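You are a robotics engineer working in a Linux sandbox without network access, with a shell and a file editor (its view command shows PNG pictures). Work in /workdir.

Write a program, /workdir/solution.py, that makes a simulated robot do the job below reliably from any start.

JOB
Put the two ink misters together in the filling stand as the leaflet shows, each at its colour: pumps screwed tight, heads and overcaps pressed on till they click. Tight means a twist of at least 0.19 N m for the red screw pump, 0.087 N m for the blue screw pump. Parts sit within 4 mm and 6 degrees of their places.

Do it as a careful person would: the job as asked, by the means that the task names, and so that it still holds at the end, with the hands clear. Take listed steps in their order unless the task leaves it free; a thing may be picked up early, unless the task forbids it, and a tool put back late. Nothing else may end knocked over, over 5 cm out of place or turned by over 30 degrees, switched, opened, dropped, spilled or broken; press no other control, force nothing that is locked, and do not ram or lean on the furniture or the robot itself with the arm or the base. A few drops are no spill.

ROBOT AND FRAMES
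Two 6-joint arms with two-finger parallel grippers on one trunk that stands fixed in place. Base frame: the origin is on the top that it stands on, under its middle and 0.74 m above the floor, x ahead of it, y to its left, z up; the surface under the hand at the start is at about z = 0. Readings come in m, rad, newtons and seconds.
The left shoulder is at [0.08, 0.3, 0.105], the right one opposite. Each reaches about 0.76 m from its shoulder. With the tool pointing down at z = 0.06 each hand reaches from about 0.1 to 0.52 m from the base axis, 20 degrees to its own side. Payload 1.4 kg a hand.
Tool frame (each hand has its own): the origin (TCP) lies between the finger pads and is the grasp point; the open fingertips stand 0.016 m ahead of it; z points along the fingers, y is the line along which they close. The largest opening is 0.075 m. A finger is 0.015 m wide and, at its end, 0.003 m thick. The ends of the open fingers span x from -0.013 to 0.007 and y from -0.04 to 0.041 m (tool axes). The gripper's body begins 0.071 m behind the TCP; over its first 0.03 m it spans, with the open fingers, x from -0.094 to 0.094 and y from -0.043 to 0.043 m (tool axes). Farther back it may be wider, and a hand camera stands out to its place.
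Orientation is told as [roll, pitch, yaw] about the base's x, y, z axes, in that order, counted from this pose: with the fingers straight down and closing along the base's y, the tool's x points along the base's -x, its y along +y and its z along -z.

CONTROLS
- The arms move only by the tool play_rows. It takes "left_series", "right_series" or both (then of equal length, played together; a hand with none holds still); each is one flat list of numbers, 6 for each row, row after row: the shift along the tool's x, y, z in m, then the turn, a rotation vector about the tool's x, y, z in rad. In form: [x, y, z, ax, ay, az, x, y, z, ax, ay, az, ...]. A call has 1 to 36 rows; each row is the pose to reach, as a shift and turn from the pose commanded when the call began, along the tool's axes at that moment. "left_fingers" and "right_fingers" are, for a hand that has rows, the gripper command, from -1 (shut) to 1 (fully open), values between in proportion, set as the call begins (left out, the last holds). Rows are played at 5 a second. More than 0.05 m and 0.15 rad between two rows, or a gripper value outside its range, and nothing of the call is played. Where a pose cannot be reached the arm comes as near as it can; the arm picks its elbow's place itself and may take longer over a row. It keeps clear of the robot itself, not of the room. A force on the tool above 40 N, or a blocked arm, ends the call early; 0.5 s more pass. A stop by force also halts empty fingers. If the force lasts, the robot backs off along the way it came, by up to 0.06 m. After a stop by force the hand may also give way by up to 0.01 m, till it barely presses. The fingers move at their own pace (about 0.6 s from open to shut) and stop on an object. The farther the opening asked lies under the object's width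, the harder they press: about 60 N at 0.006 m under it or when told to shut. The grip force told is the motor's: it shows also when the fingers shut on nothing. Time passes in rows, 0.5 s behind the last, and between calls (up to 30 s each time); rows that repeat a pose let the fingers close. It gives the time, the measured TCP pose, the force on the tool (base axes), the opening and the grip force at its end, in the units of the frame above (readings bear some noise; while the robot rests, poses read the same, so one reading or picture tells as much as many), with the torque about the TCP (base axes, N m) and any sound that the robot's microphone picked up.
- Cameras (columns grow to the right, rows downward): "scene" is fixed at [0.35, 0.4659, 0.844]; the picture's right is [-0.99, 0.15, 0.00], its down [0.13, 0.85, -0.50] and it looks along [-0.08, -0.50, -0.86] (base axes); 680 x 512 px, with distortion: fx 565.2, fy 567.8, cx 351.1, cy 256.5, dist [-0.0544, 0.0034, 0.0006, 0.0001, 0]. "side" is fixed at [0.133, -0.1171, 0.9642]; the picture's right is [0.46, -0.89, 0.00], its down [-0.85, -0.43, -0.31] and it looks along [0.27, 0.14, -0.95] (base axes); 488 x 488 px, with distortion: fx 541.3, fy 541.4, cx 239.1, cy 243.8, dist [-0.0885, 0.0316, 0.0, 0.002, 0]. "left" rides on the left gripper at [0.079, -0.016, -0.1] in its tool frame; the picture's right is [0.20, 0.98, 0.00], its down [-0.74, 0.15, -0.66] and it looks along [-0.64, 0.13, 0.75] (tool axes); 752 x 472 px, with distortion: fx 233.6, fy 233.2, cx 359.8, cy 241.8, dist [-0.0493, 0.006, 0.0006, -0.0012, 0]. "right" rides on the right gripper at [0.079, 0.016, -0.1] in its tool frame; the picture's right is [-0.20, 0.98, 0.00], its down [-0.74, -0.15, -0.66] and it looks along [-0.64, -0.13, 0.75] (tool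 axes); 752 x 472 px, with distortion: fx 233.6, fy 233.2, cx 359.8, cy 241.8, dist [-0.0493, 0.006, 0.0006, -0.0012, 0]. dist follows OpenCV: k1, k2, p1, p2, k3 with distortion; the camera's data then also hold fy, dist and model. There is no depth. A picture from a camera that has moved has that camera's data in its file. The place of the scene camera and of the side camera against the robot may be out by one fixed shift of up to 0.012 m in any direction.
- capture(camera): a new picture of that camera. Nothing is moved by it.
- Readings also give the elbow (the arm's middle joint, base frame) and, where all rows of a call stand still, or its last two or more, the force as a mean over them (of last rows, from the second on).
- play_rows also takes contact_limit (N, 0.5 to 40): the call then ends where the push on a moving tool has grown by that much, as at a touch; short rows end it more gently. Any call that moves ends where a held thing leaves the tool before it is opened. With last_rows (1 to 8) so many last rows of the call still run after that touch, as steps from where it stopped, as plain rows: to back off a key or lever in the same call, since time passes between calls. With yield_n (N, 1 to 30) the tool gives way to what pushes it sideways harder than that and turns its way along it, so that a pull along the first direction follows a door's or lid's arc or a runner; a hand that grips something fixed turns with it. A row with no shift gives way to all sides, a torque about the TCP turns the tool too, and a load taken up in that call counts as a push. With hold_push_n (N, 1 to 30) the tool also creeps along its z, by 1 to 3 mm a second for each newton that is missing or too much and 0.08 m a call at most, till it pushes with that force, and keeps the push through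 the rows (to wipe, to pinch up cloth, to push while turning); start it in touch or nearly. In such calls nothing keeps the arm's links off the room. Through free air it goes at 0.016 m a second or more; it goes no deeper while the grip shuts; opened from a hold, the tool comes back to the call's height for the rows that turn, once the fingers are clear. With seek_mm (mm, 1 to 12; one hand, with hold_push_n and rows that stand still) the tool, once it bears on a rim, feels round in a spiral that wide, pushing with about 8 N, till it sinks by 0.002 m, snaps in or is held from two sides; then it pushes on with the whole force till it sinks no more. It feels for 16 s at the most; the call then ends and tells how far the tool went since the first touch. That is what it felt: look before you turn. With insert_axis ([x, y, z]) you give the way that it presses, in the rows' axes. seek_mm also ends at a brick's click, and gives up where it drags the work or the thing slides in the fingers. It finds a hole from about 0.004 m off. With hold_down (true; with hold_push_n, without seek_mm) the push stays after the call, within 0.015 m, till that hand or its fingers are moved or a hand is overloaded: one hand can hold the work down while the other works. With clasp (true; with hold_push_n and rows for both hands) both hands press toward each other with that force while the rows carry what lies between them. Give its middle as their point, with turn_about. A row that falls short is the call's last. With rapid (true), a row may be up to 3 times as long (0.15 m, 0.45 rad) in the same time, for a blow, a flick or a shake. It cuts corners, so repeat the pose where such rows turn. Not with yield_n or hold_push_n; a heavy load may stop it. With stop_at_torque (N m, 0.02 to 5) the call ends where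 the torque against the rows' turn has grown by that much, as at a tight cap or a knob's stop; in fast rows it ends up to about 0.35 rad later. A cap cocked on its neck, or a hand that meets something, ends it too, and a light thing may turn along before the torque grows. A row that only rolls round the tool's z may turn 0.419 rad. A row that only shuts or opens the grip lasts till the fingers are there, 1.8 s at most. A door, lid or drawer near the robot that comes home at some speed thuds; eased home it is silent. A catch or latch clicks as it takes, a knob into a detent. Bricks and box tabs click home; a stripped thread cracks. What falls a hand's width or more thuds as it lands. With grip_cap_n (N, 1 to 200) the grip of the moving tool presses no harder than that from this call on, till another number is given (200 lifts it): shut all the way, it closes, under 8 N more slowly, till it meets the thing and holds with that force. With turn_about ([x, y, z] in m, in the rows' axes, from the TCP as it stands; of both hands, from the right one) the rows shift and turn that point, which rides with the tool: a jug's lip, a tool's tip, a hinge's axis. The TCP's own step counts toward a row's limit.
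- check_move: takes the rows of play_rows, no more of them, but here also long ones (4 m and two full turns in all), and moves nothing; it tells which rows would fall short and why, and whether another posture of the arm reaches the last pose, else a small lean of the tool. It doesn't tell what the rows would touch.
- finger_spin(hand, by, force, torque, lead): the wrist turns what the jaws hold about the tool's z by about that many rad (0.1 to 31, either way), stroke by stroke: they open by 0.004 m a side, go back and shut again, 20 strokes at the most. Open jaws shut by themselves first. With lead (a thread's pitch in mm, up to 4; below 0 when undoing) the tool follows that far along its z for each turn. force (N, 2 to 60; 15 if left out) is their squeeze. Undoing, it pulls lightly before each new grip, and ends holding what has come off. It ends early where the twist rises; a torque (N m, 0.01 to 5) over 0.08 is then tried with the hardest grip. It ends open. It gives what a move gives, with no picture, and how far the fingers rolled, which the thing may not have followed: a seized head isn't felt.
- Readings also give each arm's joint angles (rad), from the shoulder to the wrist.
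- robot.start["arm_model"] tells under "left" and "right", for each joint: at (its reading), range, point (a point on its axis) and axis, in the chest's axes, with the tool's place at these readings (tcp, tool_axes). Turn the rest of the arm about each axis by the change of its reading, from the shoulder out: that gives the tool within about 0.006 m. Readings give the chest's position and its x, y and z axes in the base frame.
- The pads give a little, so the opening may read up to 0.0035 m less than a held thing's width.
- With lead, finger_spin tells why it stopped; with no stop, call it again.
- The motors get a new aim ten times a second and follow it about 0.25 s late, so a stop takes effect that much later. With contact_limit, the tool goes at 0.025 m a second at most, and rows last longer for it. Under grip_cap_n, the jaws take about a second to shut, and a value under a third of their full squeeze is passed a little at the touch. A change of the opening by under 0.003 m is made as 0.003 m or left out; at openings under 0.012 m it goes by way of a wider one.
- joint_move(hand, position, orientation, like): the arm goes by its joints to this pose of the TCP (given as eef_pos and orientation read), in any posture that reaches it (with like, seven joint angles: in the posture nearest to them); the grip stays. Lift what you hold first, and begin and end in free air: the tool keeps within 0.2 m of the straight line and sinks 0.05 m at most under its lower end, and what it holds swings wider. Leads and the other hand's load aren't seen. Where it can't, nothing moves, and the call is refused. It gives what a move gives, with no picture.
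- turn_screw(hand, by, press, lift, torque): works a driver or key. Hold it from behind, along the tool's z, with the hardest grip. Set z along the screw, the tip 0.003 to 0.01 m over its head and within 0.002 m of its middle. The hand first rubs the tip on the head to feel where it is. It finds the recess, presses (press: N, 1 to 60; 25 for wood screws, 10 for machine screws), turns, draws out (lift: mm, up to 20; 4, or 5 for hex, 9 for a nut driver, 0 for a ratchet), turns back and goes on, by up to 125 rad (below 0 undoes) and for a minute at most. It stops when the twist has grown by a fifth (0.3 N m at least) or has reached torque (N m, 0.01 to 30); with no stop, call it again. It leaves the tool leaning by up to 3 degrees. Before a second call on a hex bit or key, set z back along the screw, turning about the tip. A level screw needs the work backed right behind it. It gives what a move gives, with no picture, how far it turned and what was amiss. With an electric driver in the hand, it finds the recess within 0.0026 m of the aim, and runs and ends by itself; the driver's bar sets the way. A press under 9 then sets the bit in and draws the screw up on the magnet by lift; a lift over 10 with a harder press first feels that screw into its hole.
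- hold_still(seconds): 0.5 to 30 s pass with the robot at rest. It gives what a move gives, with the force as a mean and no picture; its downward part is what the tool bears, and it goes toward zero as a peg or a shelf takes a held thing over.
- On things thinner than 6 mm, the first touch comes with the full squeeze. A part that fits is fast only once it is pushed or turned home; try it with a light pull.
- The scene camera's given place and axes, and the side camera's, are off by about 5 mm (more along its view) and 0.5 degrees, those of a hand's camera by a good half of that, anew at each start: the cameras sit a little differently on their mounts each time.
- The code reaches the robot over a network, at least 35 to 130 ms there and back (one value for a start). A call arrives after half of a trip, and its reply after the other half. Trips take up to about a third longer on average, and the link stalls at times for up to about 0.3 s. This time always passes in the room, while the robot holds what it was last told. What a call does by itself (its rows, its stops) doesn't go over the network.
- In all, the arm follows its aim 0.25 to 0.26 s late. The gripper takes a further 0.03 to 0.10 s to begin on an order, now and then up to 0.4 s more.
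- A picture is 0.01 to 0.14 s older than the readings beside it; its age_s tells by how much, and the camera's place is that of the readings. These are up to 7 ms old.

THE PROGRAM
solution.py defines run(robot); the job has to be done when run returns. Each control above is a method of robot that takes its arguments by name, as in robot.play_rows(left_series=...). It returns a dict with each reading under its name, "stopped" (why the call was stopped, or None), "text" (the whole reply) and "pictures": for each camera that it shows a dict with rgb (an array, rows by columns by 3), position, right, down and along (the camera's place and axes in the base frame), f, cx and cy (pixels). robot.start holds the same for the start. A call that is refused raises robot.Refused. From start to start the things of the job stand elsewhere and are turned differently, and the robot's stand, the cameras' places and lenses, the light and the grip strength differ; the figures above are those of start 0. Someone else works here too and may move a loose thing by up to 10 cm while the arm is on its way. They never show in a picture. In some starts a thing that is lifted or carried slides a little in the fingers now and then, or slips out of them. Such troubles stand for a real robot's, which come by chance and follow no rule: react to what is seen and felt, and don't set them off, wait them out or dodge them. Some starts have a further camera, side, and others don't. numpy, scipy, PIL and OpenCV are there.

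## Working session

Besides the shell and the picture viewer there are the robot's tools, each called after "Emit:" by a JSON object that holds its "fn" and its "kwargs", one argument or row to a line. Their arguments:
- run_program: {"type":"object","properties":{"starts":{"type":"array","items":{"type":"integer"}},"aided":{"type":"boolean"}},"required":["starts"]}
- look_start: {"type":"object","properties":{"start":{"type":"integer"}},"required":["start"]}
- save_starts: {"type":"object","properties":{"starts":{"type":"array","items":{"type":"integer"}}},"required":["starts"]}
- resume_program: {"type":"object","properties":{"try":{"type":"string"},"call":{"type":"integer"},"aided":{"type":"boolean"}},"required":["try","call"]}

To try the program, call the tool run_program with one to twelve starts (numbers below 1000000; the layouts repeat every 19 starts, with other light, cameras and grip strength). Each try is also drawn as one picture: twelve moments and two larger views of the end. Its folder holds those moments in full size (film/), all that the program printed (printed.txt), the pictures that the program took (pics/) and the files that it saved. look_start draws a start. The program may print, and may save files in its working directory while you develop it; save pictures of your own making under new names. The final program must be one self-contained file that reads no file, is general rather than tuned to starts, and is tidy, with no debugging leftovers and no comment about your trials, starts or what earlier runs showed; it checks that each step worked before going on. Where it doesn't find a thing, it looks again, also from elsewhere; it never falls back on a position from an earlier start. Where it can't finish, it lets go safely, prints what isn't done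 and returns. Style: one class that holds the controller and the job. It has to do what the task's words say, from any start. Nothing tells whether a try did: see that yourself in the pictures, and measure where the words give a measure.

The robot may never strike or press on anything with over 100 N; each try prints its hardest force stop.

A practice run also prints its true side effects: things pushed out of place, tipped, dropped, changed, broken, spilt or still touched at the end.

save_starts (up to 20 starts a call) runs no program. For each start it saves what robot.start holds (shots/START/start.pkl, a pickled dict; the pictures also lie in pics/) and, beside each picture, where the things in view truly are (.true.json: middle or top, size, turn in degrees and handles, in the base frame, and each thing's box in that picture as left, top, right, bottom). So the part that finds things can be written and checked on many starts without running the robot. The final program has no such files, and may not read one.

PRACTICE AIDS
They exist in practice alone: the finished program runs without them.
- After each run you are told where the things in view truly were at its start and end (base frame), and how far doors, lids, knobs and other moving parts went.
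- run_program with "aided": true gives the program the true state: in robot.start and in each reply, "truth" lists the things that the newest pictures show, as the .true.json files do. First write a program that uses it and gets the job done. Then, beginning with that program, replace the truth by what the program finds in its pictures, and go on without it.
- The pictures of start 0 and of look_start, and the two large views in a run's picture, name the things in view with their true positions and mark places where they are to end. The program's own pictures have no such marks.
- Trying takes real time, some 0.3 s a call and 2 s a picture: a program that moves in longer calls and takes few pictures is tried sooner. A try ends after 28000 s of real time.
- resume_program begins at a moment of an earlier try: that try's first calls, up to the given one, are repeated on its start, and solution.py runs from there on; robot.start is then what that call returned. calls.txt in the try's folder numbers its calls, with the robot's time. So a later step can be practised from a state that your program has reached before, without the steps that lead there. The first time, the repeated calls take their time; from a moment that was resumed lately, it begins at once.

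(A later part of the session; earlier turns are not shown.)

```bash
cd /workdir && sed -n 283,470p src/50_control.py
```

```text
        far, sights = np.linalg.norm(sights, axis=1), unit(sights)
        if way is None:
            earlier = unit([view.t - point for view in self.views[-4:]])
            merit = np.minimum(np.arccos(np.clip(sights @ earlier.T, -1, 1)).min(1), 0.7)
        else:
            merit = 2 * sights @ way
        merit += (cast(self.resting(), point + 0.003 * UP, sights).depths > far) - 2 * far
        options = []
        for hand in [self.held.hand] if self.held else HANDS:
            arm = self.arms[hand]
            worth = rate(arm, p, r, self.opening(hand), 0, self.obstacles(hand), self.load(hand))[1]
            options += [Record(merit=worth[k] + merit[k] - 0.15 * arm.parked, hand=hand, p=p[k], r=r[k])
                        for k in np.flatnonzero(worth > 0.7)]
        best = self.best_reached(options)
        if not best:
            raise RuntimeError("no camera can be brought to look")
        self.travel(best.hand, best.q)
        return self.look(best.hand)

    def sweep(self):
        """Views of the whole board, with the cameras turned differently from one time to the next."""
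        roll, self.sweeps = np.eye(6)[5] * (0, 0.5, -0.5, 0.25, -0.25)[self.sweeps % 5], self.sweeps + 1
        for hand in [self.held.hand] if self.held else HANDS:
            arm = self.arms[hand]
            for q in arm.survey:
                self.travel(hand, np.clip(q + roll, arm.limits[:, 0] + 0.02, arm.limits[:, 1] - 0.02))
                self.look(hand)

    def link_arms(self):
        """Each arm counts the grid's cells from its own readings; the stand as both see it makes the counts agree."""
        known = self.room + [make_thing("board", None, find_board(self.views))]
        sides = [[view for view in self.views if view.hand == hand] for hand in HANDS]
        stand = best_fit(fit for views in sides for fit in search(make_thing("stand"), views, known))
        if not stand:
            return False
        shifted = [moved(stand, stand.t + GRID * np.r_[cells, 0], stand.r) for cells in product(range(-3, 4), repeat=2)]
        stands = [best_fit(fit_thing(guess, views, known, resting_doubt(guess, 0.002), (3, 2)) for guess in shifted)
                  for views in sides]
        if min(stand.support for stand in stands) < 0.6:
            return False
        arm, shift = self.arms["right"], np.round((stands[0].t - stands[1].t) / GRID) * GRID
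        arm.errors[:3] += shift
        for record in arm.shots + [view for view in self.views if view.hand == "right"]:
            record.t = record.t + shift
        for view in self.views:
            mount(view, self.arms[view.hand])
        middle = find_board(self.views)
        self.room += [make_thing("board", None, middle), make_thing("leaflet", None, middle)]
        self.room += [make_thing("base", None, (arm.points[0] + arm.errors[:3]) * [1, 1, 0])
                      for arm in self.arms.values()]
        return True

    def possible(self, fit, known):
        """No part lies inside another thing, or lower on its mister than its seat."""
        if fit.kind not in PARTS:
            return True
        if np.linalg.norm(fit.t - self.on_axis(fit, fit.t[2])) < 0.006:
            return fit.t[2] > PARTS[fit.kind].seat - 0.003
        centres = np.array([piece.centre for piece in fit.pieces if piece.edged])
        return clearance(known, centres @ fit.r.T + fit.t).min() > 0.003

    def candidate(self, thing):
        """The best place for a missed thing in the views since then: loose, or on its mister."""
        views = [view for view in self.views if view.number >= thing.missed]
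        known = [other for other in self.resting(thing) if other.missed is None]
        fits = search(thing, views, known)
        if thing.seated:
            fits += [fit_thing(self.home(thing), views[-6:], known, resting_doubt(thing), WIDE)]
        if thing is self.current:
            home, doubt = self.home(thing), np.diag([0.001, 0.001, 0.003, 0.01, 0.01, 0.01]) ** 2
            fits += [fit_thing(moved(home, home.t + rise * UP, home.r), views[-6:], known, doubt, WIDE)
                     for rise in (-0.005, 0, 0.005, 0.012, 0.022)]
        fits = sorted((fit for fit in fits if self.possible(fit, known)), key=lambda fit: -fit.support)
        if fits and fits[0].support < 0.75:
            freer = (leaning(fit, views, known) for fit in fits[:4])
            return favoured(fits[0], best_fit(fit for fit in freer if self.possible(fit, known)) or fits[0])
        return best_fit(fits)

    def find(self, thing):
        """Finds a missed thing again: in the latest views, then from other sides, then all over the board."""
        for attempt in range(12):
            fit = self.candidate(thing)
            if fit and fit.support > 0.64 and fit.sightings > 1:
                break
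            likely = fit if fit and fit.support > (0.5 if attempt else 0.64) else thing
            if attempt % 4 == 3 or likely.t is None:
                thing.missed = self.pictures + 1
                self.sweep()
            else:
                self.look_at(middle_of(likely))
        else:
            raise RuntimeError(f"the {name_of(thing)} isn't found")
        thing.facing = thing.kind not in SMALL or thing.facing and np.linalg.norm(fit.t - thing.t) < 0.004
        thing.t, thing.r, thing.since, thing.missed = fit.t, fit.r, thing.missed, None
        if thing.seated:
            self.follow(self.base_of(thing), self.views[-1])
            thing.seated = self.at_home(thing)
        if thing.kind == "pump":
            self.place_rack()
        for other in self.things.values():
            if other.seated and thing.kind == "stand":
                other.t = self.home(other).t

    def place_rack(self):
        """The rack stands under the pumps that hang in it."""
        hanging = [pump for pump in self.resting() if pump.kind == "pump" and pump.missed is None
                   and abs(pump.t[2] - RACK_Z) < 0.002 and pump.r[2, 2] > 0.99]
        if len(hanging) == 2:
            x, y, _ = hanging[1].t - hanging[0].t
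            self.things.setdefault(("rack", None), make_thing("rack", None, np.zeros(3))).r = about(2, np.arctan2(y, x))
        rack = self.things.get(("rack", None))
        if rack and hanging:
            rack.t = np.mean([pump.t - rack.r @ HOOKS[pump.colour] for pump in hanging], 0) * [1, 1, 0] + MAT_Z * UP

    def refresh(self):
        for thing in list(self.things.values()):
            if thing.missed is not None and not thing.joined and not (self.held and self.held.thing is thing):
                self.find(thing)

    def tell_ends(self, part):
        """Makes the open end of a cap or head its foot, looking at its ends if the views so far don't tell."""
        length = PARTS[part.kind].length
        for attempt in range(4):
            evidence = hollowness(part, [view for view in self.views if view.number >= part.since], self.resting(part))
            if abs(evidence) > 0.8 or attempt == 3:
                break
            axis = part.r[:, 2] * (np.sign(part.r[2, 2]) if abs(part.r[2, 2]) > 0.7 else (-1) ** attempt)
            self.follow(part, self.look_at(middle_of(part) + axis * (length / 2 + 0.002), unit(axis + 0.5 * UP)))
        if evidence < 0:
            part.t, part.r = part.t + part.r[:, 2] * length, part.r @ DOWN
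        part.facing = True

    # ------------------------------------------------------------ picking and putting

    def open_spots(self, part):
        """An open spot of the board for each hand."""
        spots = self.room[1].t + list(product(np.arange(-0.11, 0.11, 0.02), np.arange(-0.34, 0.35, 0.02), [0.03]))
        openness = clearance(self.resting(part)[len(self.room):], spots, 0.07)
        return [spots[(openness - 0.15 * np.linalg.norm(spots[:, :2] - handy, axis=1)).argmax()]
                for handy in ((0.3, 0.16), (0.3, -0.16))]

    def grips(self, hand, posed, part, styles, limit=9.0):
        return rate_grips(self.arms[hand], posed, styles, self.obstacles(hand, part), limit)

    def detours(self, part):
        """Poses to let go of the part in, each with the worth of the best grip that takes it on from there to its
        place. A head or cap that is upside down is let go of aslant, so that it falls on its side."""
        styles, spots, inverted, found = grip_styles(part.kind), self.open_spots(part), part.r[2, 2] < -0.5, []
        homes = {hand: self.grips(hand, self.home(part), part, styles).worth for hand in HANDS}
        rests = RESTS[part.kind][1:] if inverted or part.kind == "pump" else RESTS[part.kind]
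        for spot, (tilt, _, _) in product(spots, rests):
            for spin in about(2, np.arange(12 if tilt else 1) * np.pi / 6):
                rest = laid(part, spot, spin @ about(1, tilt))
                onward = max((self.grips(hand, rest, part, styles, homes[hand]).worth - styles.awkward).max()
                             for hand in HANDS)
                found += [(laid(part, spot, spin @ about(1, tilt + slant)), max(onward, 0.05) - 0.2 * slant)
                          for slant in ((0, 0.25, 0.5) if inverted else (0,))]
        return found + [(laid(part, spot, part.r), -0.5) for spot in spots]

    def choose_grip(self, part):
        """A grip that also suits the part's place, or else a rest on the way. Grips that gave trouble count less."""
        styles = grip_styles(part.kind)
        picks = {hand: self.grips(hand, part, part, styles) for hand in HANDS}

        def options(posed, cost):
            for hand, pick in picks.items():
                worth = self.grips(hand, posed, part, styles, pick.worth).worth
                for k in np.flatnonzero(worth):
                    yield Record(merit=worth[k] - styles.awkward[k] - cost - 0.25 * part.tried.count((hand, k)),
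                                 hand=hand, style=k, p=pick.p[k], r=pick.r[k], opening=pick.opening[k],
                                 width=styles.width[k])

        found = list(options(self.home(part), 0))
        if all(option.merit < 0.2 for option in found) and any(pick.worth.any() for pick in picks.values()):
            found += [option for rest, onward in self.detours(part) for option in options(rest, 0.9 - min(onward, 0.6))]
        distinct = {(option.hand, option.style): option for option in sorted(found, key=lambda option: option.merit)}
        return self.best_reached(distinct.values(), PARTS[part.kind].lift)

    def choose_nudge(self, part):
        """A free way to push a part toward the open: the hand, the tool's pose behind the part, and its shift."""
        middle, things = middle_of(part), self.resting(part)[len(self.room):]
        cloud = surface([piece for piece in part.pieces if piece.edged], 0.008) @ part.r.T + part.t + 0.002 * UP
        ways = about(2, np.arange(24) * np.pi / 12)[:, 0]
        gaps = clearance(things, cloud + ways[:, None, None] * np.linspace(0, 0.04, 5)[:, None, None]).min(-1)
        ends = middle + 0.04 * ways
        merit = clearance(things, ends, 0.07) - [0.01 * part.tried.count(k) for k in range(len(ways))]
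        merit -= 0.5 * np.linalg.norm(ends[:, None] - self.open_spots(part), axis=2).min(1)
        r = hand_pose(np.arange(12)[:, None, None] * np.pi / 6, np.array([[0.15], [0.45], [0.75]]),
```

```bash
cd /workdir && sed -n 470,648p src/50_control.py
```

```text
        r = hand_pose(np.arange(12)[:, None, None] * np.pi / 6, np.array([[0.15], [0.45], [0.75]]),
                      np.arange(8) * np.pi / 4).reshape(-1, 3, 3)
        for k in sorted(np.flatnonzero(gaps.min(1) > min(gaps[0, 0], 0.0015) - 0.0005), key=lambda k: -merit[k]):
            tips = middle - ways[k] * (((middle - cloud) @ ways[k]).max() + 0.012)
            p, options = np.r_[tips[:2], lowest(part) + 0.006] - r[..., 2] * FINGERTIP[2], []
            for hand, arm in self.arms.items():
                first, worth = rate(arm, p, r, 0, 0.04, self.obstacles(hand))
                for reach in (0.025, 0.05):
                    q, then = rate(arm, p + reach * ways[k], r, 0, 0.04, self.obstacles(hand, part), wanted=worth > 0)
                    worth = np.minimum(worth, then) * (np.abs(q - first).max(1) < 0.8)
                options.append((worth.max(), hand, worth.argmax()))
            worth, hand, pose = max(options)
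            if worth > 0.4:
                part.tried.append(int(k))
                return hand, p[pose], r[pose], 0.05 * ways[k]
        raise RuntimeError(f"there is no room to get at the {name_of(part)}")

    def nudge(self, part):
        """Pushes a part that can't be gripped along its floor with the shut fingertips."""
        if part.kind not in SMALL and part.r[2, 2] > 0.9:
            raise RuntimeError(f"there is no room to grip the {name_of(part)}")
        hand, p, r, shift = self.choose_nudge(part)
        self.grip(hand, 0, 20)
        self.travel(hand, self.posture(hand, p + 0.04 * UP, r))
        self.arms[hand].low = p[2] + 0.04
        self.place(hand, self.posture(hand, p + 0.035 * UP, r))
        self.confirm(part, self.look(hand), part.t)
        p, r = self.in_arm_frame(self.views[-1], p, r)
        part.missed = self.pictures + 1
        self.place(hand, self.posture(hand, p, r))
        self.glide(hand, p + shift, r, free=False)
        self.withdraw(hand)

    def in_arm_frame(self, view, p, r=np.eye(3)):
        """A pose seen in the view just taken, as the arm's joints would place it."""
        (p0, r0), (p1, r1) = view.tool, self.pose(view.hand)
        return p1 + r1 @ r0.T @ (p - p0), r1 @ r0.T @ r

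    def posture(self, hand, p, r):
        q, room = solve_joints(self.arms[hand], p, r)
        if room < 0:
            raise RuntimeError(f"the {hand} arm doesn't reach")
        return q

    def pick(self, part):
        size, plan = PARTS[part.kind], self.choose_grip(part)
        if not plan:
            return self.nudge(part)
        hand, p, r, self.choice = plan.hand, plan.p, plan.r, (plan.hand, plan.style)
        arm, planned = self.arms[hand], moved(part, part.t, part.r)
        self.grip(hand, plan.opening)
        self.travel(hand, plan.q)
        top = max((piece.points @ part.r[2]).max() for piece in part.pieces) + part.t[2]
        for step in range(6):
            view = self.look(hand)
            self.confirm(part, view, planned.t, step < 2)
            change = part.r @ planned.r.T
            goal = self.in_arm_frame(view, part.t + change @ (p - planned.t), change @ r)
            arm.low, miss = p[2] + size.lift, np.abs((goal[0] - self.pose(hand)[0]) @ r)
            if step == 0:
                self.place(hand, self.posture(hand, goal[0] + min(top + 0.024 - p[2], size.lift) * UP, goal[1]))
            elif (miss < np.array([0.0015, 0.0012, 0.001]) * (1 + step / 4)).all():
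                break
            else:
                self.glide(hand, *goal)
        else:
            part.missed = view.number
            raise RuntimeError(f"the fingers don't come to the {name_of(part)}")
        self.grip(hand, 0, size.force)
        view = self.look(hand, free=False)
        fit, (p, r) = fit_thing(part, [view], self.around(part, view), resting_doubt(part, 0.001)), view.tool
        held = self.held = relative(fit, p, r)
        held.hand, held.thing, held.width, held.opening, held.rounds = hand, part, plan.width, plan.opening, 0
        held.patience = len(part.tried) + (-1 if aslant(part) else 1 if part.kind in SMALL else 5)
        self.check_grip()
        square_in_fingers(held)
        posed = carried(held, p, r)
        fit = self.fit_held(posed, view, 1)
        held.seen, held.bias = relative(fit, view.t, view.r), relative(posed, fit.t, fit.r)
        self.take_up()

    def gripping(self):
        return -0.0045 < self.opening(self.held.hand) - self.held.width < 0.0025

    def check_grip(self):
        if not self.gripping():
            raise RuntimeError(f"the {name_of(self.held.thing)} isn't in the grip")

    def fit_held(self, posed, view, play):
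        """The held part as a view shows it, given some play to slide down and to turn between the pads."""
        (p, r), axes = view.tool, np.kron(np.eye(2), view.tool[1])
        spread = np.array([0.0004, 0.0002, 0.0004, 0.004, 0.025, 0.004]) * [play, 1, play, 1, play, 1]
        doubt = axes @ np.diag(spread ** 2) @ axes.T + np.diag([0, 0, 0.003 * min(play, 1), 0, 0, 0]) ** 2
        doubt = pivoted(doubt, p + r[:, 2] * PARTS[posed.kind].depth - posed.t)
        return fit_thing(posed, [view], self.around(self.held.thing, view), doubt, WIDE if play >= 1 else (2,))

    def check_hold(self, view):
        """Looks whether the part has slid in the fingers. The view taken at the grip tells how such a fit errs. A small
        part has to have shifted in the picture, since blur alone can make it seem farther off."""
        self.check_grip()
        held = self.held
        posed = carried(held.seen, view.t, view.r)
        best = self.fit_held(posed, view, 0.1)
        needed = max(best.support + 0.06 + 3 / (best.expected + 1), 0.45)
        for slide, play in ((0, 1), (0.005, 3), (0.012, 3), (0.02, 3)):
            if needed < 0.8:
                fit = self.fit_held(moved(posed, posed.t - slide * UP, posed.r), view, play)
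                shift = np.linalg.norm(project(view, middle_of(fit)) - project(view, middle_of(posed)))
                if fit.support > needed and (shift > 1.6 or fit.kind not in SMALL):
                    best, needed = fit, fit.support + 0.03
        held.seen, found = relative(best, view.t, view.r), relative(carried(held.bias, best.t, best.r), *view.tool)
        held.t, held.r = found.t, found.r

    def holds_down(self, kind):
        """Whether the held part is of a kind and down on its place."""
        part = carried(self.held, *self.pose(self.held.hand))
        return part.kind == kind and np.linalg.norm(part.t - self.home(part).t) < 0.008

    def tug(self):
        """Lifts the held pump a little. If its bottle comes along, the thread has caught; both are lowered again."""
        hand, bottle = self.held.hand, self.base_of(self.held.thing)
        self.swing(hand, self.held.t, -0.008)
        view = self.look(hand, free=False)
        others, doubt = self.around(bottle, view), resting_doubt(bottle, 0.0004)
        resting, *lifted = (fit_thing(moved(bottle, bottle.t + rise * UP, bottle.r), [view], others, doubt)
                            for rise in (0, 0.005, 0.008))
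        caught = favoured(resting, best_fit(lifted)) is not resting
        if caught:
            self.swing(hand, self.held.t, 0.009)
        return caught

    def take_up(self):
        """Draws the hand back with the held part. A bottle that is wedged in its hole is only set upright, and a pump
        that has caught its thread is left there."""
        hand, part = self.held.hand, self.held.thing
        if self.holds_down("bottle"):
            r = self.upright(hand)
            self.glide(hand, self.home(part).t + 0.002 * UP - r @ self.held.t, r, free=False)
            self.lose()
        elif self.holds_down("pump") and self.tug():
            self.release()
            part.t, part.r = self.home(part).t, np.eye(3)
        self.withdraw(hand)

    def upright(self, hand):
        """The tool's axes, turned such that what it holds stands upright."""
        r = self.pose(hand)[1]
        return righting(r @ self.held.r[:, 2]) @ r if self.held else r

    def release(self):
        """Opens the fingers and notes where the part was let go of."""
        held, self.held = self.held, None
        part = carried(held, *self.pose(held.hand))
        held.thing.t, held.thing.r = part.t, part.r
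        self.grip(held.hand, held.opening)
        self.withdraw(held.hand)

    def lose(self):
        """Lets go of the part where it has to be looked for afterwards."""
        part = self.held.thing
        part.missed, part.facing = self.pictures + 1, part.kind not in SMALL
        self.release()

    def stance_for(self, goals):
        """The best tool pose that brings the held part to one of some poses, each given with its worth."""
        held, options = self.held, []
        style = Record(p=-(held.t @ held.r)[None], r=held.r.T[None], width=np.array([held.width]))
        for posed, onward in goals:
            found = self.grips(held.hand, posed, held.thing, style)
            options += [Record(merit=min(worth, onward) + 0.1 * worth, hand=held.hand, p=p, r=r, opening=opening)
                        for worth, p, r, opening in zip(found.worth, found.p, found.r, found.opening) if worth]
        return self.best_reached(options, PARTS[held.thing.kind].lift)

    def carry(self, stance):
        self.travel(stance.hand, stance.q)
        self.arms[stance.hand].low, self.held.opening = stance.p[2] + PARTS[self.held.thing.kind].lift, stance.opening

    def set_aside(self):
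        """Puts the held part down on the board, so that it can be gripped in a better way."""
```

```bash
cd /workdir && cat src/10_head.py; cat dv.py; cat ed.py; ls runs/087_start71 | head -20; ls runs/087_start71/pics | wc -l
```

```text
"""Puts the two ink misters together in the filling stand."""
from contextlib import suppress
from itertools import product
from types import SimpleNamespace as Record

import cv2
import numpy as np
from scipy.spatial import ConvexHull

HANDS = ("left", "right")
JOINTS = [0, 1, 3, 4, 5, 6]
UP = np.array([0.0, 0.0, 1.0])
DOWN = np.diag([-1.0, 1.0, -1.0])
MAT_Z = 0.008
GRID = 0.02
GRIPPER_TONE = np.array([1.03, 1.0, 0.94])

# The parts in the leaflet's order: their size, where and how hard they are gripped (height on the part, depth in the
# fingers), how far they are lifted, and the height of their foot when they are home.
PARTS = {
    "bottle": Record(width=0.034, length=0.086, height=0.058, depth=0.004, force=20, lift=0.055, seat=0.012),
    "pump": Record(width=0.027, length=0.030, height=0.0115, depth=0.009, force=18, lift=0.085, seat=0.089),
    "head": Record(width=0.014, length=0.013, height=0.0075, depth=0.0125, force=30, lift=0.03, seat=0.114),
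    "cap": Record(width=0.0255, length=0.031, height=0.017, depth=0.008, force=12, lift=0.045, seat=0.104),
}
SMALL = ("head", "cap")
# The open ends of the small parts: radii inside the hollow and on its rim (shares of the width), and how dark it is.
HOLLOWS = {"head": ((0.03, 0.08), 0.33, 0.42), "cap": ((0.1, 0.22, 0.33), 0.45, 0.32)}
# Where each colour belongs in the stand and hangs in the rack, and the heights of their tops and of a mister's rims.
HOLES = {"red": np.array([-0.045, 0.008, 0.004]), "blue": np.array([0.045, 0.008, 0.004])}
HOOKS = {"red": np.array([-0.033, 0, 0]), "blue": np.array([0.033, 0, 0])}
STAND_Z, RACK_Z, NECK_Z, STEP_Z, STEM_Z, HEAD_Z = 0.038, 0.082, 0.098, 0.111, 0.119, 0.127
# What has to clear a rim on the way in: the height on the part, the rim's height, how closely it is aimed, how deep it
# is led, with what push, and how far below the rim it is then.
ENTRIES = {"bottle": [(0, STAND_Z, 0.0006, 0.008, 0, 0.003)],
           "pump": [(-0.063, NECK_Z, 0.0015, 0.009, 0, 0.002), (0, NECK_Z, 0.0006, 0.005, 7, 0.0017)],
           "head": [(0, STEM_Z, 0.0004, 0.008, 0, 0.0017)],
           "cap": [(0, HEAD_Z, 0.0012, 0.007, 0, 0.002), (0, STEP_Z, 0.0006, 0.008, 0, 0.0017)]}
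# Where a part that sits up on a rim is tried (steps aside, their direction in degrees): near at first, then farther.
ASIDE = (((0, 0), (1, 270), (1, 90), (0, 0), (1, 0), (1, 180)), ((0, 0), *product([1.8], (270, 90, 330, 150, 210, 30))))
# Screwing: how high a pump stands on its thread at first, where the fingertips hold it, and the twists (N m).
THREAD, GRIP_Z = 0.006, 0.105
TIGHT, WRIST_FRICTION = {"red": 0.19, "blue": 0.087}, 0.11

# The joints: stiffness (N m / rad), friction as the lag that it causes, and a shaking that frees them of it (rad).
STIFFNESS = np.array([80.0, 80.0, 80.0, 10.0, 10.0, 10.0])
FRICTION = np.array([0.006, 0.014, 0.017, 0.015, 0.015, 0.013])
SHAKE = (np.linspace(1, 0.15, 26) * (-1) ** np.arange(26))[:, None] * [0.022, 0.05, -0.054, 0.05, 0.048, 0.044]
LINK_MASSES = (1.24, 0.85, 0.46, 0.35, 0.6)
WRIST = np.array([-0.044, 0.0, -0.165])

# Errors of an arm: base shift and turn, joint zeros, sag, backlash, gear ratio, camera shift and turn.
ERROR_MEAN = np.r_[0, 0, -0.002, 0, -0.012, 0, np.zeros(6), 0, 0.001, 0.0006, 0.0055, 0.004, 0,
                   -0.003, -0.0008, -0.0005, -0.0004, -0.0018, -0.0012, np.zeros(12)]
ERROR_SPREAD = np.r_[0.02, 0.02, 0.005, 0.005, 0.008, 0.3, 0.006, 0.006, 0.006, 0.03, 0.03, 0.03,
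                     1e-5, 0.0005, 0.0005, 0.002, 0.002, 1e-5, [0.0006] * 6, [0.004] * 6,
                     [0.003] * 3, [0.005] * 3]
# The left hand's poses for views of the board: x, y, z, heading, lean and the lean's heading. It parks in the last.
SURVEY = ((0.28, 0.32, 0.165, -0.3, 0.05, 0), (0.25, 0.3, 0.17, 0.6, 0.1, 0), (0.22, 0.27, 0.17, -0.7, 0.1, -0.3),
          (0.22, 0.17, 0.165, -0.3, 0.05, -0.5), (0.3, 0.16, 0.175, -1.2, 0.25, -0.9),
          (0.38, 0.22, 0.165, -1.5, 0.2, 0.3), (0.36, 0.3, 0.17, -0.8, 0.3, -0.6), (0.26, 0.36, 0.165, -0.6, 0.05, 0))
# The covariance of what the calibration doesn't explain of a camera's pose.
POSE_NOISE = np.diag([0.0005, 0.0005, 0.0003, 0.0012, 0.001, 0.0015]) ** 2


# ---------------------------------------------------------------- geometry

def unit(v):
    v = np.asarray(v, float)
    return v / np.maximum(np.linalg.norm(v, axis=-1, keepdims=True), 1e-12)


def turn(w):
    """Rotation matrices of rotation vectors."""
    w = np.asarray(w, float)
    angle = np.linalg.norm(w, axis=-1)[..., None, None]
    k = np.cross(np.eye(3), unit(w)[..., None, :])
    return np.eye(3) + np.sin(angle) * k + (1 - np.cos(angle)) * (k @ k)


def turn_of(r):
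    """Rotation vectors of rotation matrices."""
    v = np.stack([r[..., 2, 1] - r[..., 1, 2], r[..., 0, 2] - r[..., 2, 0], r[..., 1, 0] - r[..., 0, 1]], -1) / 2
    angle = np.arctan2(np.linalg.norm(v, axis=-1), (np.trace(r, axis1=-2, axis2=-1) - 1) / 2)
    return unit(v) * angle[..., None]


def inverse(r):
    return np.swapaxes(r, -1, -2)


def apply(r, v):
    return (r @ np.asarray(v, float)[..., None])[..., 0]


def about(axis, angle):
    return turn(np.asarray(angle, float)[..., None] * np.eye(3)[axis])


def nearest_rotation(m):
    u, _, vt = np.linalg.svd(m)
    return u @ vt


def righting(axis):
    """The least turn that sets an axis upright."""
    return turn(unit(np.cross(axis, UP)) * np.arccos(np.clip(axis[2], -1, 1)))


def wrap(x, period):
    return (x + period / 2) % period - period / 2


# ---------------------------------------------------------------- arms

def make_arm(start, hand):
    model = start["arm_model"][hand]
    chest, axes = np.array(start["chest position"]), nearest_rotation(np.array(start["chest axes"]).T)
    return Record(at=np.array(model["at"])[JOINTS], limits=np.array(model["range"])[JOINTS],
                  points=np.array(model["point"])[JOINTS] @ axes.T + chest,
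                  axes=unit(np.array(model["axis"])[JOINTS] @ axes.T),
                  tcp=axes @ model["tcp"] + chest, tool=axes @ nearest_rotation(np.array(model["tool_axes"]).T),
                  errors=ERROR_MEAN.copy(), spread=np.diag(ERROR_SPREAD ** 2), shots=[])


def chain(arm, q):
    """The tool's place and axes, and a point and the direction of every joint's axis."""
    steps = turn(arm.axes * (q - arm.at)[..., None])
    r, t = np.eye(3), np.zeros(np.shape(q)[:-1] + (3,))
    points, axes = [], []
    for i in range(6):
        points.append(apply(r, arm.points[i]) + t)
        r = r @ steps[..., i, :, :]
        axes.append(apply(r, arm.axes[i]))
        t = points[-1] - apply(r, arm.points[i])
    return apply(r, arm.tcp) + t, r @ arm.tool, np.stack(points, -2), np.stack(axes, -2)


def jacobian(p, points, axes):
    return inverse(np.concatenate([np.cross(axes, p[..., None, :] - points), axes], -1))


def gravity_torques(arm, q):
    _, r, points, axes = chain(arm, q)
    centres = [(points[..., i, :] + points[..., i + 1, :]) / 2 for i in range(1, 5)]
    centres.append(points[..., 5, :] + 0.04 * r[..., 2])
    torques = np.zeros(np.shape(q))
    for k, (centre, mass) in enumerate(zip(centres, LINK_MASSES)):
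        moments = np.cross(centre[..., None, :] - points, -9.81 * mass * UP)
        torques[..., :k + 2] += (moments * axes).sum(-1)[..., :k + 2]
    return torques


def true_chain(arm, q, play=0.0):
    """Like chain, with the arm's calibrated errors; play tells which side of its backlash a joint is on."""
    e = arm.errors
    p, r, points, axes = chain(arm, q + e[6:12] + e[12:18] * gravity_torques(arm, q) + e[18:24] * play
                               + e[24:30] * (q - arm.at))
    tilt = turn(e[3:6])
    return p @ tilt.T + e[:3], tilt @ r, points @ tilt.T + e[:3], axes @ tilt.T


def solve_joints(arm, p, r, q=None, model=true_chain, rounds=12):
    """Joint angles for tool poses, and how far (rad) they stay inside their limits; below 0 is out of reach."""
    p = np.asarray(p, float)
    shape = np.broadcast_shapes(p.shape[:-1], r.shape[:-2])
    if q is None:
        q = np.broadcast_to(arm.at, shape + (6,)).copy()
        wrist = p + apply(r, WRIST) - arm.points[0]
        rest = arm.points[4] - arm.points[0]
        swing = np.arctan2(wrist[..., 1], wrist[..., 0]) - np.arctan2(rest[1], rest[0])
        spin = inverse(about(2, swing) @ arm.tool) @ r
        q[..., 0] += swing * arm.axes[0, 2]
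        q[..., 5] += (np.arctan2(spin[..., 1, 0] - spin[..., 0, 1], spin[..., 0, 0] + spin[..., 1, 1])
                      * (arm.axes[5] @ arm.tool[:, 2]))
    weights = np.array([1, 1, 1, 0.2, 0.2, 0.2])
    for _ in range(rounds):
        p1, r1, points, axes = model(arm, q)
        miss = np.concatenate([p - p1, turn_of(r @ inverse(r1))], -1) * weights
        if np.abs(miss).max() < 1e-5:
            break
        j = jacobian(p1, points, axes) * weights[:, None]
        step = apply(inverse(j), np.linalg.solve(j @ inverse(j) + 2e-6 * np.eye(6), miss[..., None])[..., 0])
        q = q + step * np.minimum(1, 0.5 / (np.abs(step).max(-1, keepdims=True) + 1e-12))
    room = np.minimum(q - arm.limits[:, 0], arm.limits[:, 1] - q).min(-1)
    return q, np.where(np.linalg.norm(miss, axis=-1) < 3e-4, room, -1.0)


def hand_pose(heading, lean=0.0, lean_heading=None):
    """Tool axes with the camera looking toward heading and the fingers leaning from straight down."""
    heading = np.asarray(heading, float)
    way = heading if lean_heading is None else np.asarray(lean_heading, float)
    axis = np.stack([np.sin(way), -np.cos(way), 0 * way], -1)
    return turn(axis * np.asarray(lean, float)[..., None]) @ about(2, heading) @ DOWN


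from devbase import *
import pv
from show import sheet,tag,bright
from pv import draw,crop,true_things
def V(run,k):
    d=load(f'/workdir/runs/{run}/ck/v{k}.pkl')
    for th in list(d['things'].values())+d['room']+d['view'].gripper:
        vars(th).setdefault('joined',th.seated and th.kind!='bottle')
        if len(th.pieces)==len(SHAPES[th.kind]): th.pieces=SHAPES[th.kind]
    return Record(**d)
def truth_of(d):
    T={t['name']:t for t in d.view.truth}
    return T
def TT(d,W):
    return true_things({t['name']:t for t in d.view.truth},W)
import re
def calls(run):
    return {int(m[2]):int(m[1]) for m in re.finditer(r'look #(\d+) call (\d+)',open(f'/workdir/runs/{run}/log.txt').read())}
def near(run,c):
    N=calls(run); return V(run,N[min(N,key=lambda k:(abs(k-c),k))])
def posed(d,key):
    th=d.things[key]
    if d.held and d.held.thing is th: th=carried(carried and d.held,*d.view.tool)
    return th,[t for t in d.things.values() if t is not d.things[key] and t.t is not None]
def sub(path,a,b,n=1):
    s=open(path).read(); assert s.count(a)>=1,(path,a); open(path,'w').write(s.replace(a,b,n))
def between(path,a,b,new):
    s=open(path).read(); i=s.index(a); j=s.index(b,i) if b else len(s); open(path,'w').write(s[:i]+new+s[j:])
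H,V,S,E,P,C=['/workdir/src/'+n for n in ('10_head.py','20_view.py','30_shapes.py','40_seeing.py','45_planning.py','50_control.py')]
calls.txt
film
film.png
pics
printed.txt
solution.py
678
```

```bash
cd /workdir && ls runs/087_start71/pics/*.png | xargs -n1 basename | tr '\n' ' ' | cut -c1-5000; echo; sed -n 1,200p runs/087_start71/calls.txt | awk '{print $1,$2,$4}' | tr '\n' ';' | cut -c1-5000; ls /tmp/*.py | tail -20; cat shots/71/pics/*scene*.true.json 2>/dev/null | head -50 || ls shots/71
```

```text
000_left.png 000_right.png 000_scene.png 000_side.png 008_left.png 011_left.png 013_left.png 016_left.png 018_left.png 020_left.png 023_left.png 025_left.png 029_right.png 031_right.png 034_right.png 036_right.png 039_right.png 041_right.png 043_right.png 046_right.png 050_left.png 053_left.png 055_left.png 058_left.png 060_left.png 062_left.png 065_left.png 067_left.png 071_right.png 074_right.png 076_right.png 079_right.png 081_right.png 084_right.png 086_right.png 088_right.png 093_left.png 099_left.png 101_left.png 103_left.png 107_left.png 114_left.png 116_left.png 123_left.png 126_left.png 130_left.png 132_left.png 134_left.png 136_left.png 140_left.png 145_left.png 147_left.png 154_left.png 158_right.png 163_right.png 165_right.png 167_right.png 171_right.png 176_right.png 178_right.png 179_right.png 182_right.png 187_right.png 190_right.png 192_right.png 196_left.png 198_left.png 200_left.png 202_left.png 204_left.png 207_left.png 209_left.png 211_left.png 213_left.png 215_left.png 218_right.png 220_right.png 223_right.png 225_right.png 227_right.png 229_right.png 231_right.png 233_right.png 236_right.png 238_right.png 241_left.png 244_left.png 246_left.png 248_left.png 250_left.png 252_left.png 254_left.png 256_left.png 258_left.png 262_right.png 264_right.png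 266_right.png 268_right.png 270_right.png 272_right.png 274_right.png 276_right.png 279_right.png 282_left.png 284_left.png 286_left.png 288_left.png 291_left.png 293_left.png 295_left.png 297_left.png 299_left.png 301_left.png 304_right.png 306_right.png 308_right.png 310_right.png 313_right.png 315_right.png 317_right.png 319_right.png 321_right.png 324_left.png 327_left.png 329_left.png 331_left.png 333_left.png 335_left.png 337_left.png 339_left.png 341_left.png 343_left.png 346_right.png 349_right.png 351_right.png 353_right.png 355_right.png 357_right.png 359_right.png 361_right.png 363_right.png 367_left.png 369_left.png 371_left.png 373_left.png 375_left.png 377_left.png 379_left.png 381_left.png 383_left.png 385_left.png 389_right.png 391_right.png 393_right.png 395_right.png 397_right.png 399_right.png 401_right.png 403_right.png 405_right.png 409_left.png 411_left.png 413_left.png 415_left.png 417_left.png 419_left.png 421_left.png 423_left.png 425_left.png 427_left.png 430_right.png 433_right.png 435_right.png 437_right.png 439_right.png 441_right.png 443_right.png 445_right.png 447_right.png 450_right.png 455_right.png 457_right.png 459_right.png 462_right.png 467_right.png 470_right.png 476_right.png 479_right.png 481_right.png 484_left.png 486_left.png 488_left.png 490_left.png 492_left.png 495_left.png 497_left.png 499_left.png 501_left.png 503_left.png 506_right.png 508_right.png 510_right.png 512_right.png 514_right.png 516_right.png 518_right.png 520_right.png 522_right.png 526_left.png 529_left.png 533_left.png 535_left.png 537_left.png 539_left.png 547_right.png 556_right.png 565_right.png 573_right.png 585_right.png 596_right.png 609_right.png 613_right.png 616_right.png 618_right.png 620_right.png 623_right.png 626_right.png 628_right.png 629_right.png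 632_right.png 635_right.png 639_right.png 642_right.png 646_left.png 655_left.png 664_left.png 672_left.png 680_left.png 692_left.png 703_left.png 708_right.png 713_right.png 715_right.png 717_right.png 719_right.png 722_right.png 726_right.png 728_right.png 734_right.png 737_left.png 740_left.png 746_left.png 748_left.png 750_left.png 753_left.png 757_left.png 759_left.png 761_left.png 769_left.png 772_left.png 775_left.png 777_left.png 779_left.png 782_left.png 787_left.png 791_left.png 793_left.png 794_left.png 796_left.png 800_left.png 802_left.png 805_left.png 808_left.png 811_left.png 815_left.png 821_left.png 823_left.png 826_right.png 828_right.png 830_right.png 833_left.png 835_left.png 838_right.png 840_right.png 843_right.png 846_left.png 848_left.png 851_right.png 853_right.png 855_right.png 857_right.png 860_left.png 862_left.png 864_left.png 867_right.png 869_right.png 872_left.png 874_left.png 877_left.png 880_right.png 882_right.png 885_left.png 887_left.png 889_left.png 892_right.png 894_right.png 897_left.png 899_left.png 901_left.png 904_right.png 907_right.png 910_left.png 912_left.png 914_left.png 917_right.png 919_right.png 922_left.png 924_left.png 926_left.png 929_right.png 931_right.png 934_left.png 937_left.png 939_left.png 942_right.png 944_right.png 947_left.png 949_left.png 951_left.png 954_right.png 956_right.png 959_left.png 961_left.png 963_left.png 966_right.png 968_right.png 972_left.png 974_left.png 976_left.png 

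1 1.4 play_rows;2 2.8 play_rows;3 3.5 joint_move;4 5.9 play_rows;5 6.7 joint_move;6 8.4 play_rows;7 8.5 capture;8 11.9 play_rows;9 11.9 capture;10 15.3 play_rows;11 15.4 capture;12 17.4 play_rows;13 17.5 capture;14 20.4 play_rows;15 20.4 capture;16 22.4 play_rows;17 22.5 capture;18 25.1 play_rows;19 25.2 capture;20 27.2 play_rows;21 27.2 capture;22 28.7 play_rows;23 30.4 play_rows;24 30.5 capture;25 33.6 play_rows;26 33.6 capture;27 37.4 play_rows;28 37.4 capture;29 39.5 play_rows;30 39.5 capture;31 42.4 play_rows;32 42.5 capture;33 44.5 play_rows;34 44.5 capture;35 47.3 play_rows;36 47.3 capture;37 49.4 play_rows;38 49.4 capture;39 56.4 play_rows;40 59.0 play_rows;41 59.0 capture;42 61.8 play_rows;43 61.9 capture;44 65.3 play_rows;45 65.4 capture;46 67.4 play_rows;47 67.4 capture;48 70.3 play_rows;49 70.3 capture;50 72.4 play_rows;51 72.4 capture;52 75.2 play_rows;53 75.3 capture;54 77.3 play_rows;55 77.4 capture;56 79.6 play_rows;57 82.2 play_rows;58 82.2 capture;59 85.1 play_rows;60 85.1 capture;61 88.6 play_rows;62 88.6 capture;63 90.6 play_rows;64 90.7 capture;65 93.5 play_rows;66 93.6 capture;67 95.7 play_rows;68 95.8 capture;69 98.4 play_rows;70 98.5 capture;71 100.5 play_rows;72 100.5 capture;73 127.8 play_rows;74 129.9 play_rows;75 133.5 play_rows;76 133.6 capture;77 135.0 play_rows;78 141.2 play_rows;79 147.3 play_rows;80 147.4 capture;81 149.8 play_rows;82 149.9 capture;83 152.9 play_rows;84 152.9 capture;85 155.8 play_rows;86 160.3 play_rows;87 160.3 capture;88 162.4 play_rows;89 168.7 play_rows;90 174.8 play_rows;91 181.0 play_rows;92 181.0 capture;93 183.7 play_rows;94 183.7 capture;95 185.6 play_rows;96 186.7 play_rows;97 188.1 play_rows;98 189.7 play_rows;99 192.2 play_rows;100 192.3 capture;101 195.4 play_rows;102 199.2 play_rows;103 199.2 capture;104 200.9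 play_rows;105 207.0 play_rows;106 207.1 capture;107 209.8 play_rows;108 209.8 capture;109 211.0 play_rows;110 211.1 capture;111 214.5 play_rows;112 214.5 capture;113 217.2 play_rows;114 220.8 play_rows;115 220.8 capture;116 222.9 play_rows;117 229.1 play_rows;118 235.2 play_rows;119 235.3 capture;120 238.5 play_rows;121 238.6 capture;122 240.2 play_rows;123 241.4 play_rows;124 243.3 play_rows;125 244.9 play_rows;126 247.7 play_rows;127 247.7 capture;128 250.7 play_rows;129 254.1 play_rows;130 256.7 play_rows;131 256.7 capture;132 259.4 play_rows;133 265.5 play_rows;134 271.7 play_rows;135 271.7 capture;136 273.8 play_rows;137 273.9 capture;138 277.1 play_rows;139 277.2 capture;140 280.8 play_rows;141 284.8 play_rows;142 284.9 capture;143 286.5 play_rows;144 292.7 play_rows;145 298.8 play_rows;146 298.9 capture;147 302.1 play_rows;148 302.2 capture;149 302.3 capture;150 304.9 play_rows;151 311.1 play_rows;152 311.1 capture;153 314.0 play_rows;154 315.4 play_rows;155 316.9 play_rows;156 317.0 capture;157 318.6 play_rows;158 322.0 play_rows;159 322.0 capture;160 325.2 play_rows;161 325.3 capture;162 329.4 play_rows;163 333.4 play_rows;164 333.5 capture;165 337.7 play_rows;166 337.7 capture;167 342.6 play_rows;168 342.7 capture;169 345.5 play_rows;170 345.6 capture;171 349.0 play_rows;172 349.1 capture;173 351.1 play_rows;174 351.1 capture;175 354.0 play_rows;176 354.0 capture;177 356.1 play_rows;178 356.1 capture;179 358.8 play_rows;180 358.8 capture;181 361.2 play_rows;182 361.2 capture;183 363.5 play_rows;184 365.0 play_rows;185 365.1 capture;186 367.9 play_rows;187 368.0 capture;188 371.4 play_rows;189 371.4 capture;190 373.5 play_rows;191 373.5 capture;192 376.5 play_rows;193 376.5 capture;194 378.6 play_rows;195 378.6 capture;196 381.2 play_rows;197 381.3 capture;198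 383.5 play_rows;199 383.6 capture;200 391.9 play_rows;
/tmp/lf16.py
/tmp/lf17.py
/tmp/lf2.py
/tmp/lf3.py
/tmp/lf4.py
/tmp/lf5.py
/tmp/lf6.py
/tmp/lf7.py
/tmp/lf8.py
/tmp/lf9.py
/tmp/mister_before.py
/tmp/mister_old.py
/tmp/probe.py
/tmp/s.py
/tmp/scan.py
/tmp/v0.py
/tmp/v1.py
/tmp/x.py
/tmp/y.py
/tmp/z.py
{"time_s": 0.0, "things": [{"name": "filling stand", "centre": [0.242, 0.02, 0.023], "size": [0.17, 0.08, 0.03], "yaw": 88.0, "tilt": 0, "foot_top_z": [0.008, 0.038], "box": [347, 275, 398, 363]}, {"name": "red spray bottle", "centre": [0.243, 0.262, 0.051], "size": [0.035, 0.035, 0.086], "yaw": 116.0, "tilt": 0, "foot_top_z": [0.008, 0.094], "box": [274, 419, 306, 472]}, {"name": "blue spray bottle", "centre": [0.423, 0.203, 0.051], "size": [0.035, 0.035, 0.086], "yaw": 156.0, "tilt": 0, "foot_top_z": [0.008, 0.094], "box": [183, 353, 211, 393]}, {"name": "red screw pump", "centre": [0.375, -0.223, 0.066], "size": [0.027, 0.027, 0.093], "yaw": -90.0, "tilt": 0, "foot_top_z": [0.019, 0.112], "box": [327, 177, 342, 218]}, {"name": "red spray head", "centre": [0.244, -0.128, 0.015], "size": [0.014, 0.014, 0.013], "yaw": 93.0, "tilt": 0, "foot_top_z": [0.008, 0.021], "box": [380, 261, 387, 271]}, {"name": "red overcap", "centre": [0.304, 0.265, 0.021], "size": [0.026, 0.026, 0.031], "yaw": -5.0, "tilt": 90, "foot_top_z": [0.008, 0.034], "box": [235, 429, 264, 456]}, {"name": "blue screw pump", "centre": [0.375, -0.157, 0.066], "size": [0.027, 0.027, 0.093], "yaw": -90.0, "tilt": 0, "foot_top_z": [0.019, 0.112], "box": [313, 197, 329, 215]}, {"name": "blue spray head", "centre": [0.309, 0.207, 0.015], "size": [0.014, 0.014, 0.013], "yaw": -62.0, "tilt": 0, "foot_top_z": [0.008, 0.021], "box": [260, 401, 271, 415]}, {"name": "blue overcap", "centre": [0.392, -0.076, 0.021],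 "size": [0.026, 0.026, 0.031], "yaw": -6.0, "tilt": 90, "foot_top_z": [0.008, 0.034]}, {"name": "pump rack", "centre": [0.375, -0.19, 0.045], "size": [0.15, 0.07, 0.074], "yaw": -90.0, "tilt": 0, "foot_top_z": [0.008, 0.082], "box": [302, 177, 359, 260]}, {"name": "mister project board", "centre": [0.305, 0.05, 0.004], "size": [0.84, 0.34, 0.008], "yaw": -90.0, "tilt": 0, "foot_top_z": [0.0, 0.008], "box": [57, 172, 469, 529]}, {"name": "mister leaflet", "centre": [0.575, 0.05, 0.133], "size": [0.42, 0.193, 0.265], "yaw": -90.0, "tilt": 0, "foot_top_z": [0.0, 0.265], "box": [-4, 93, 260, 407]}]}
```

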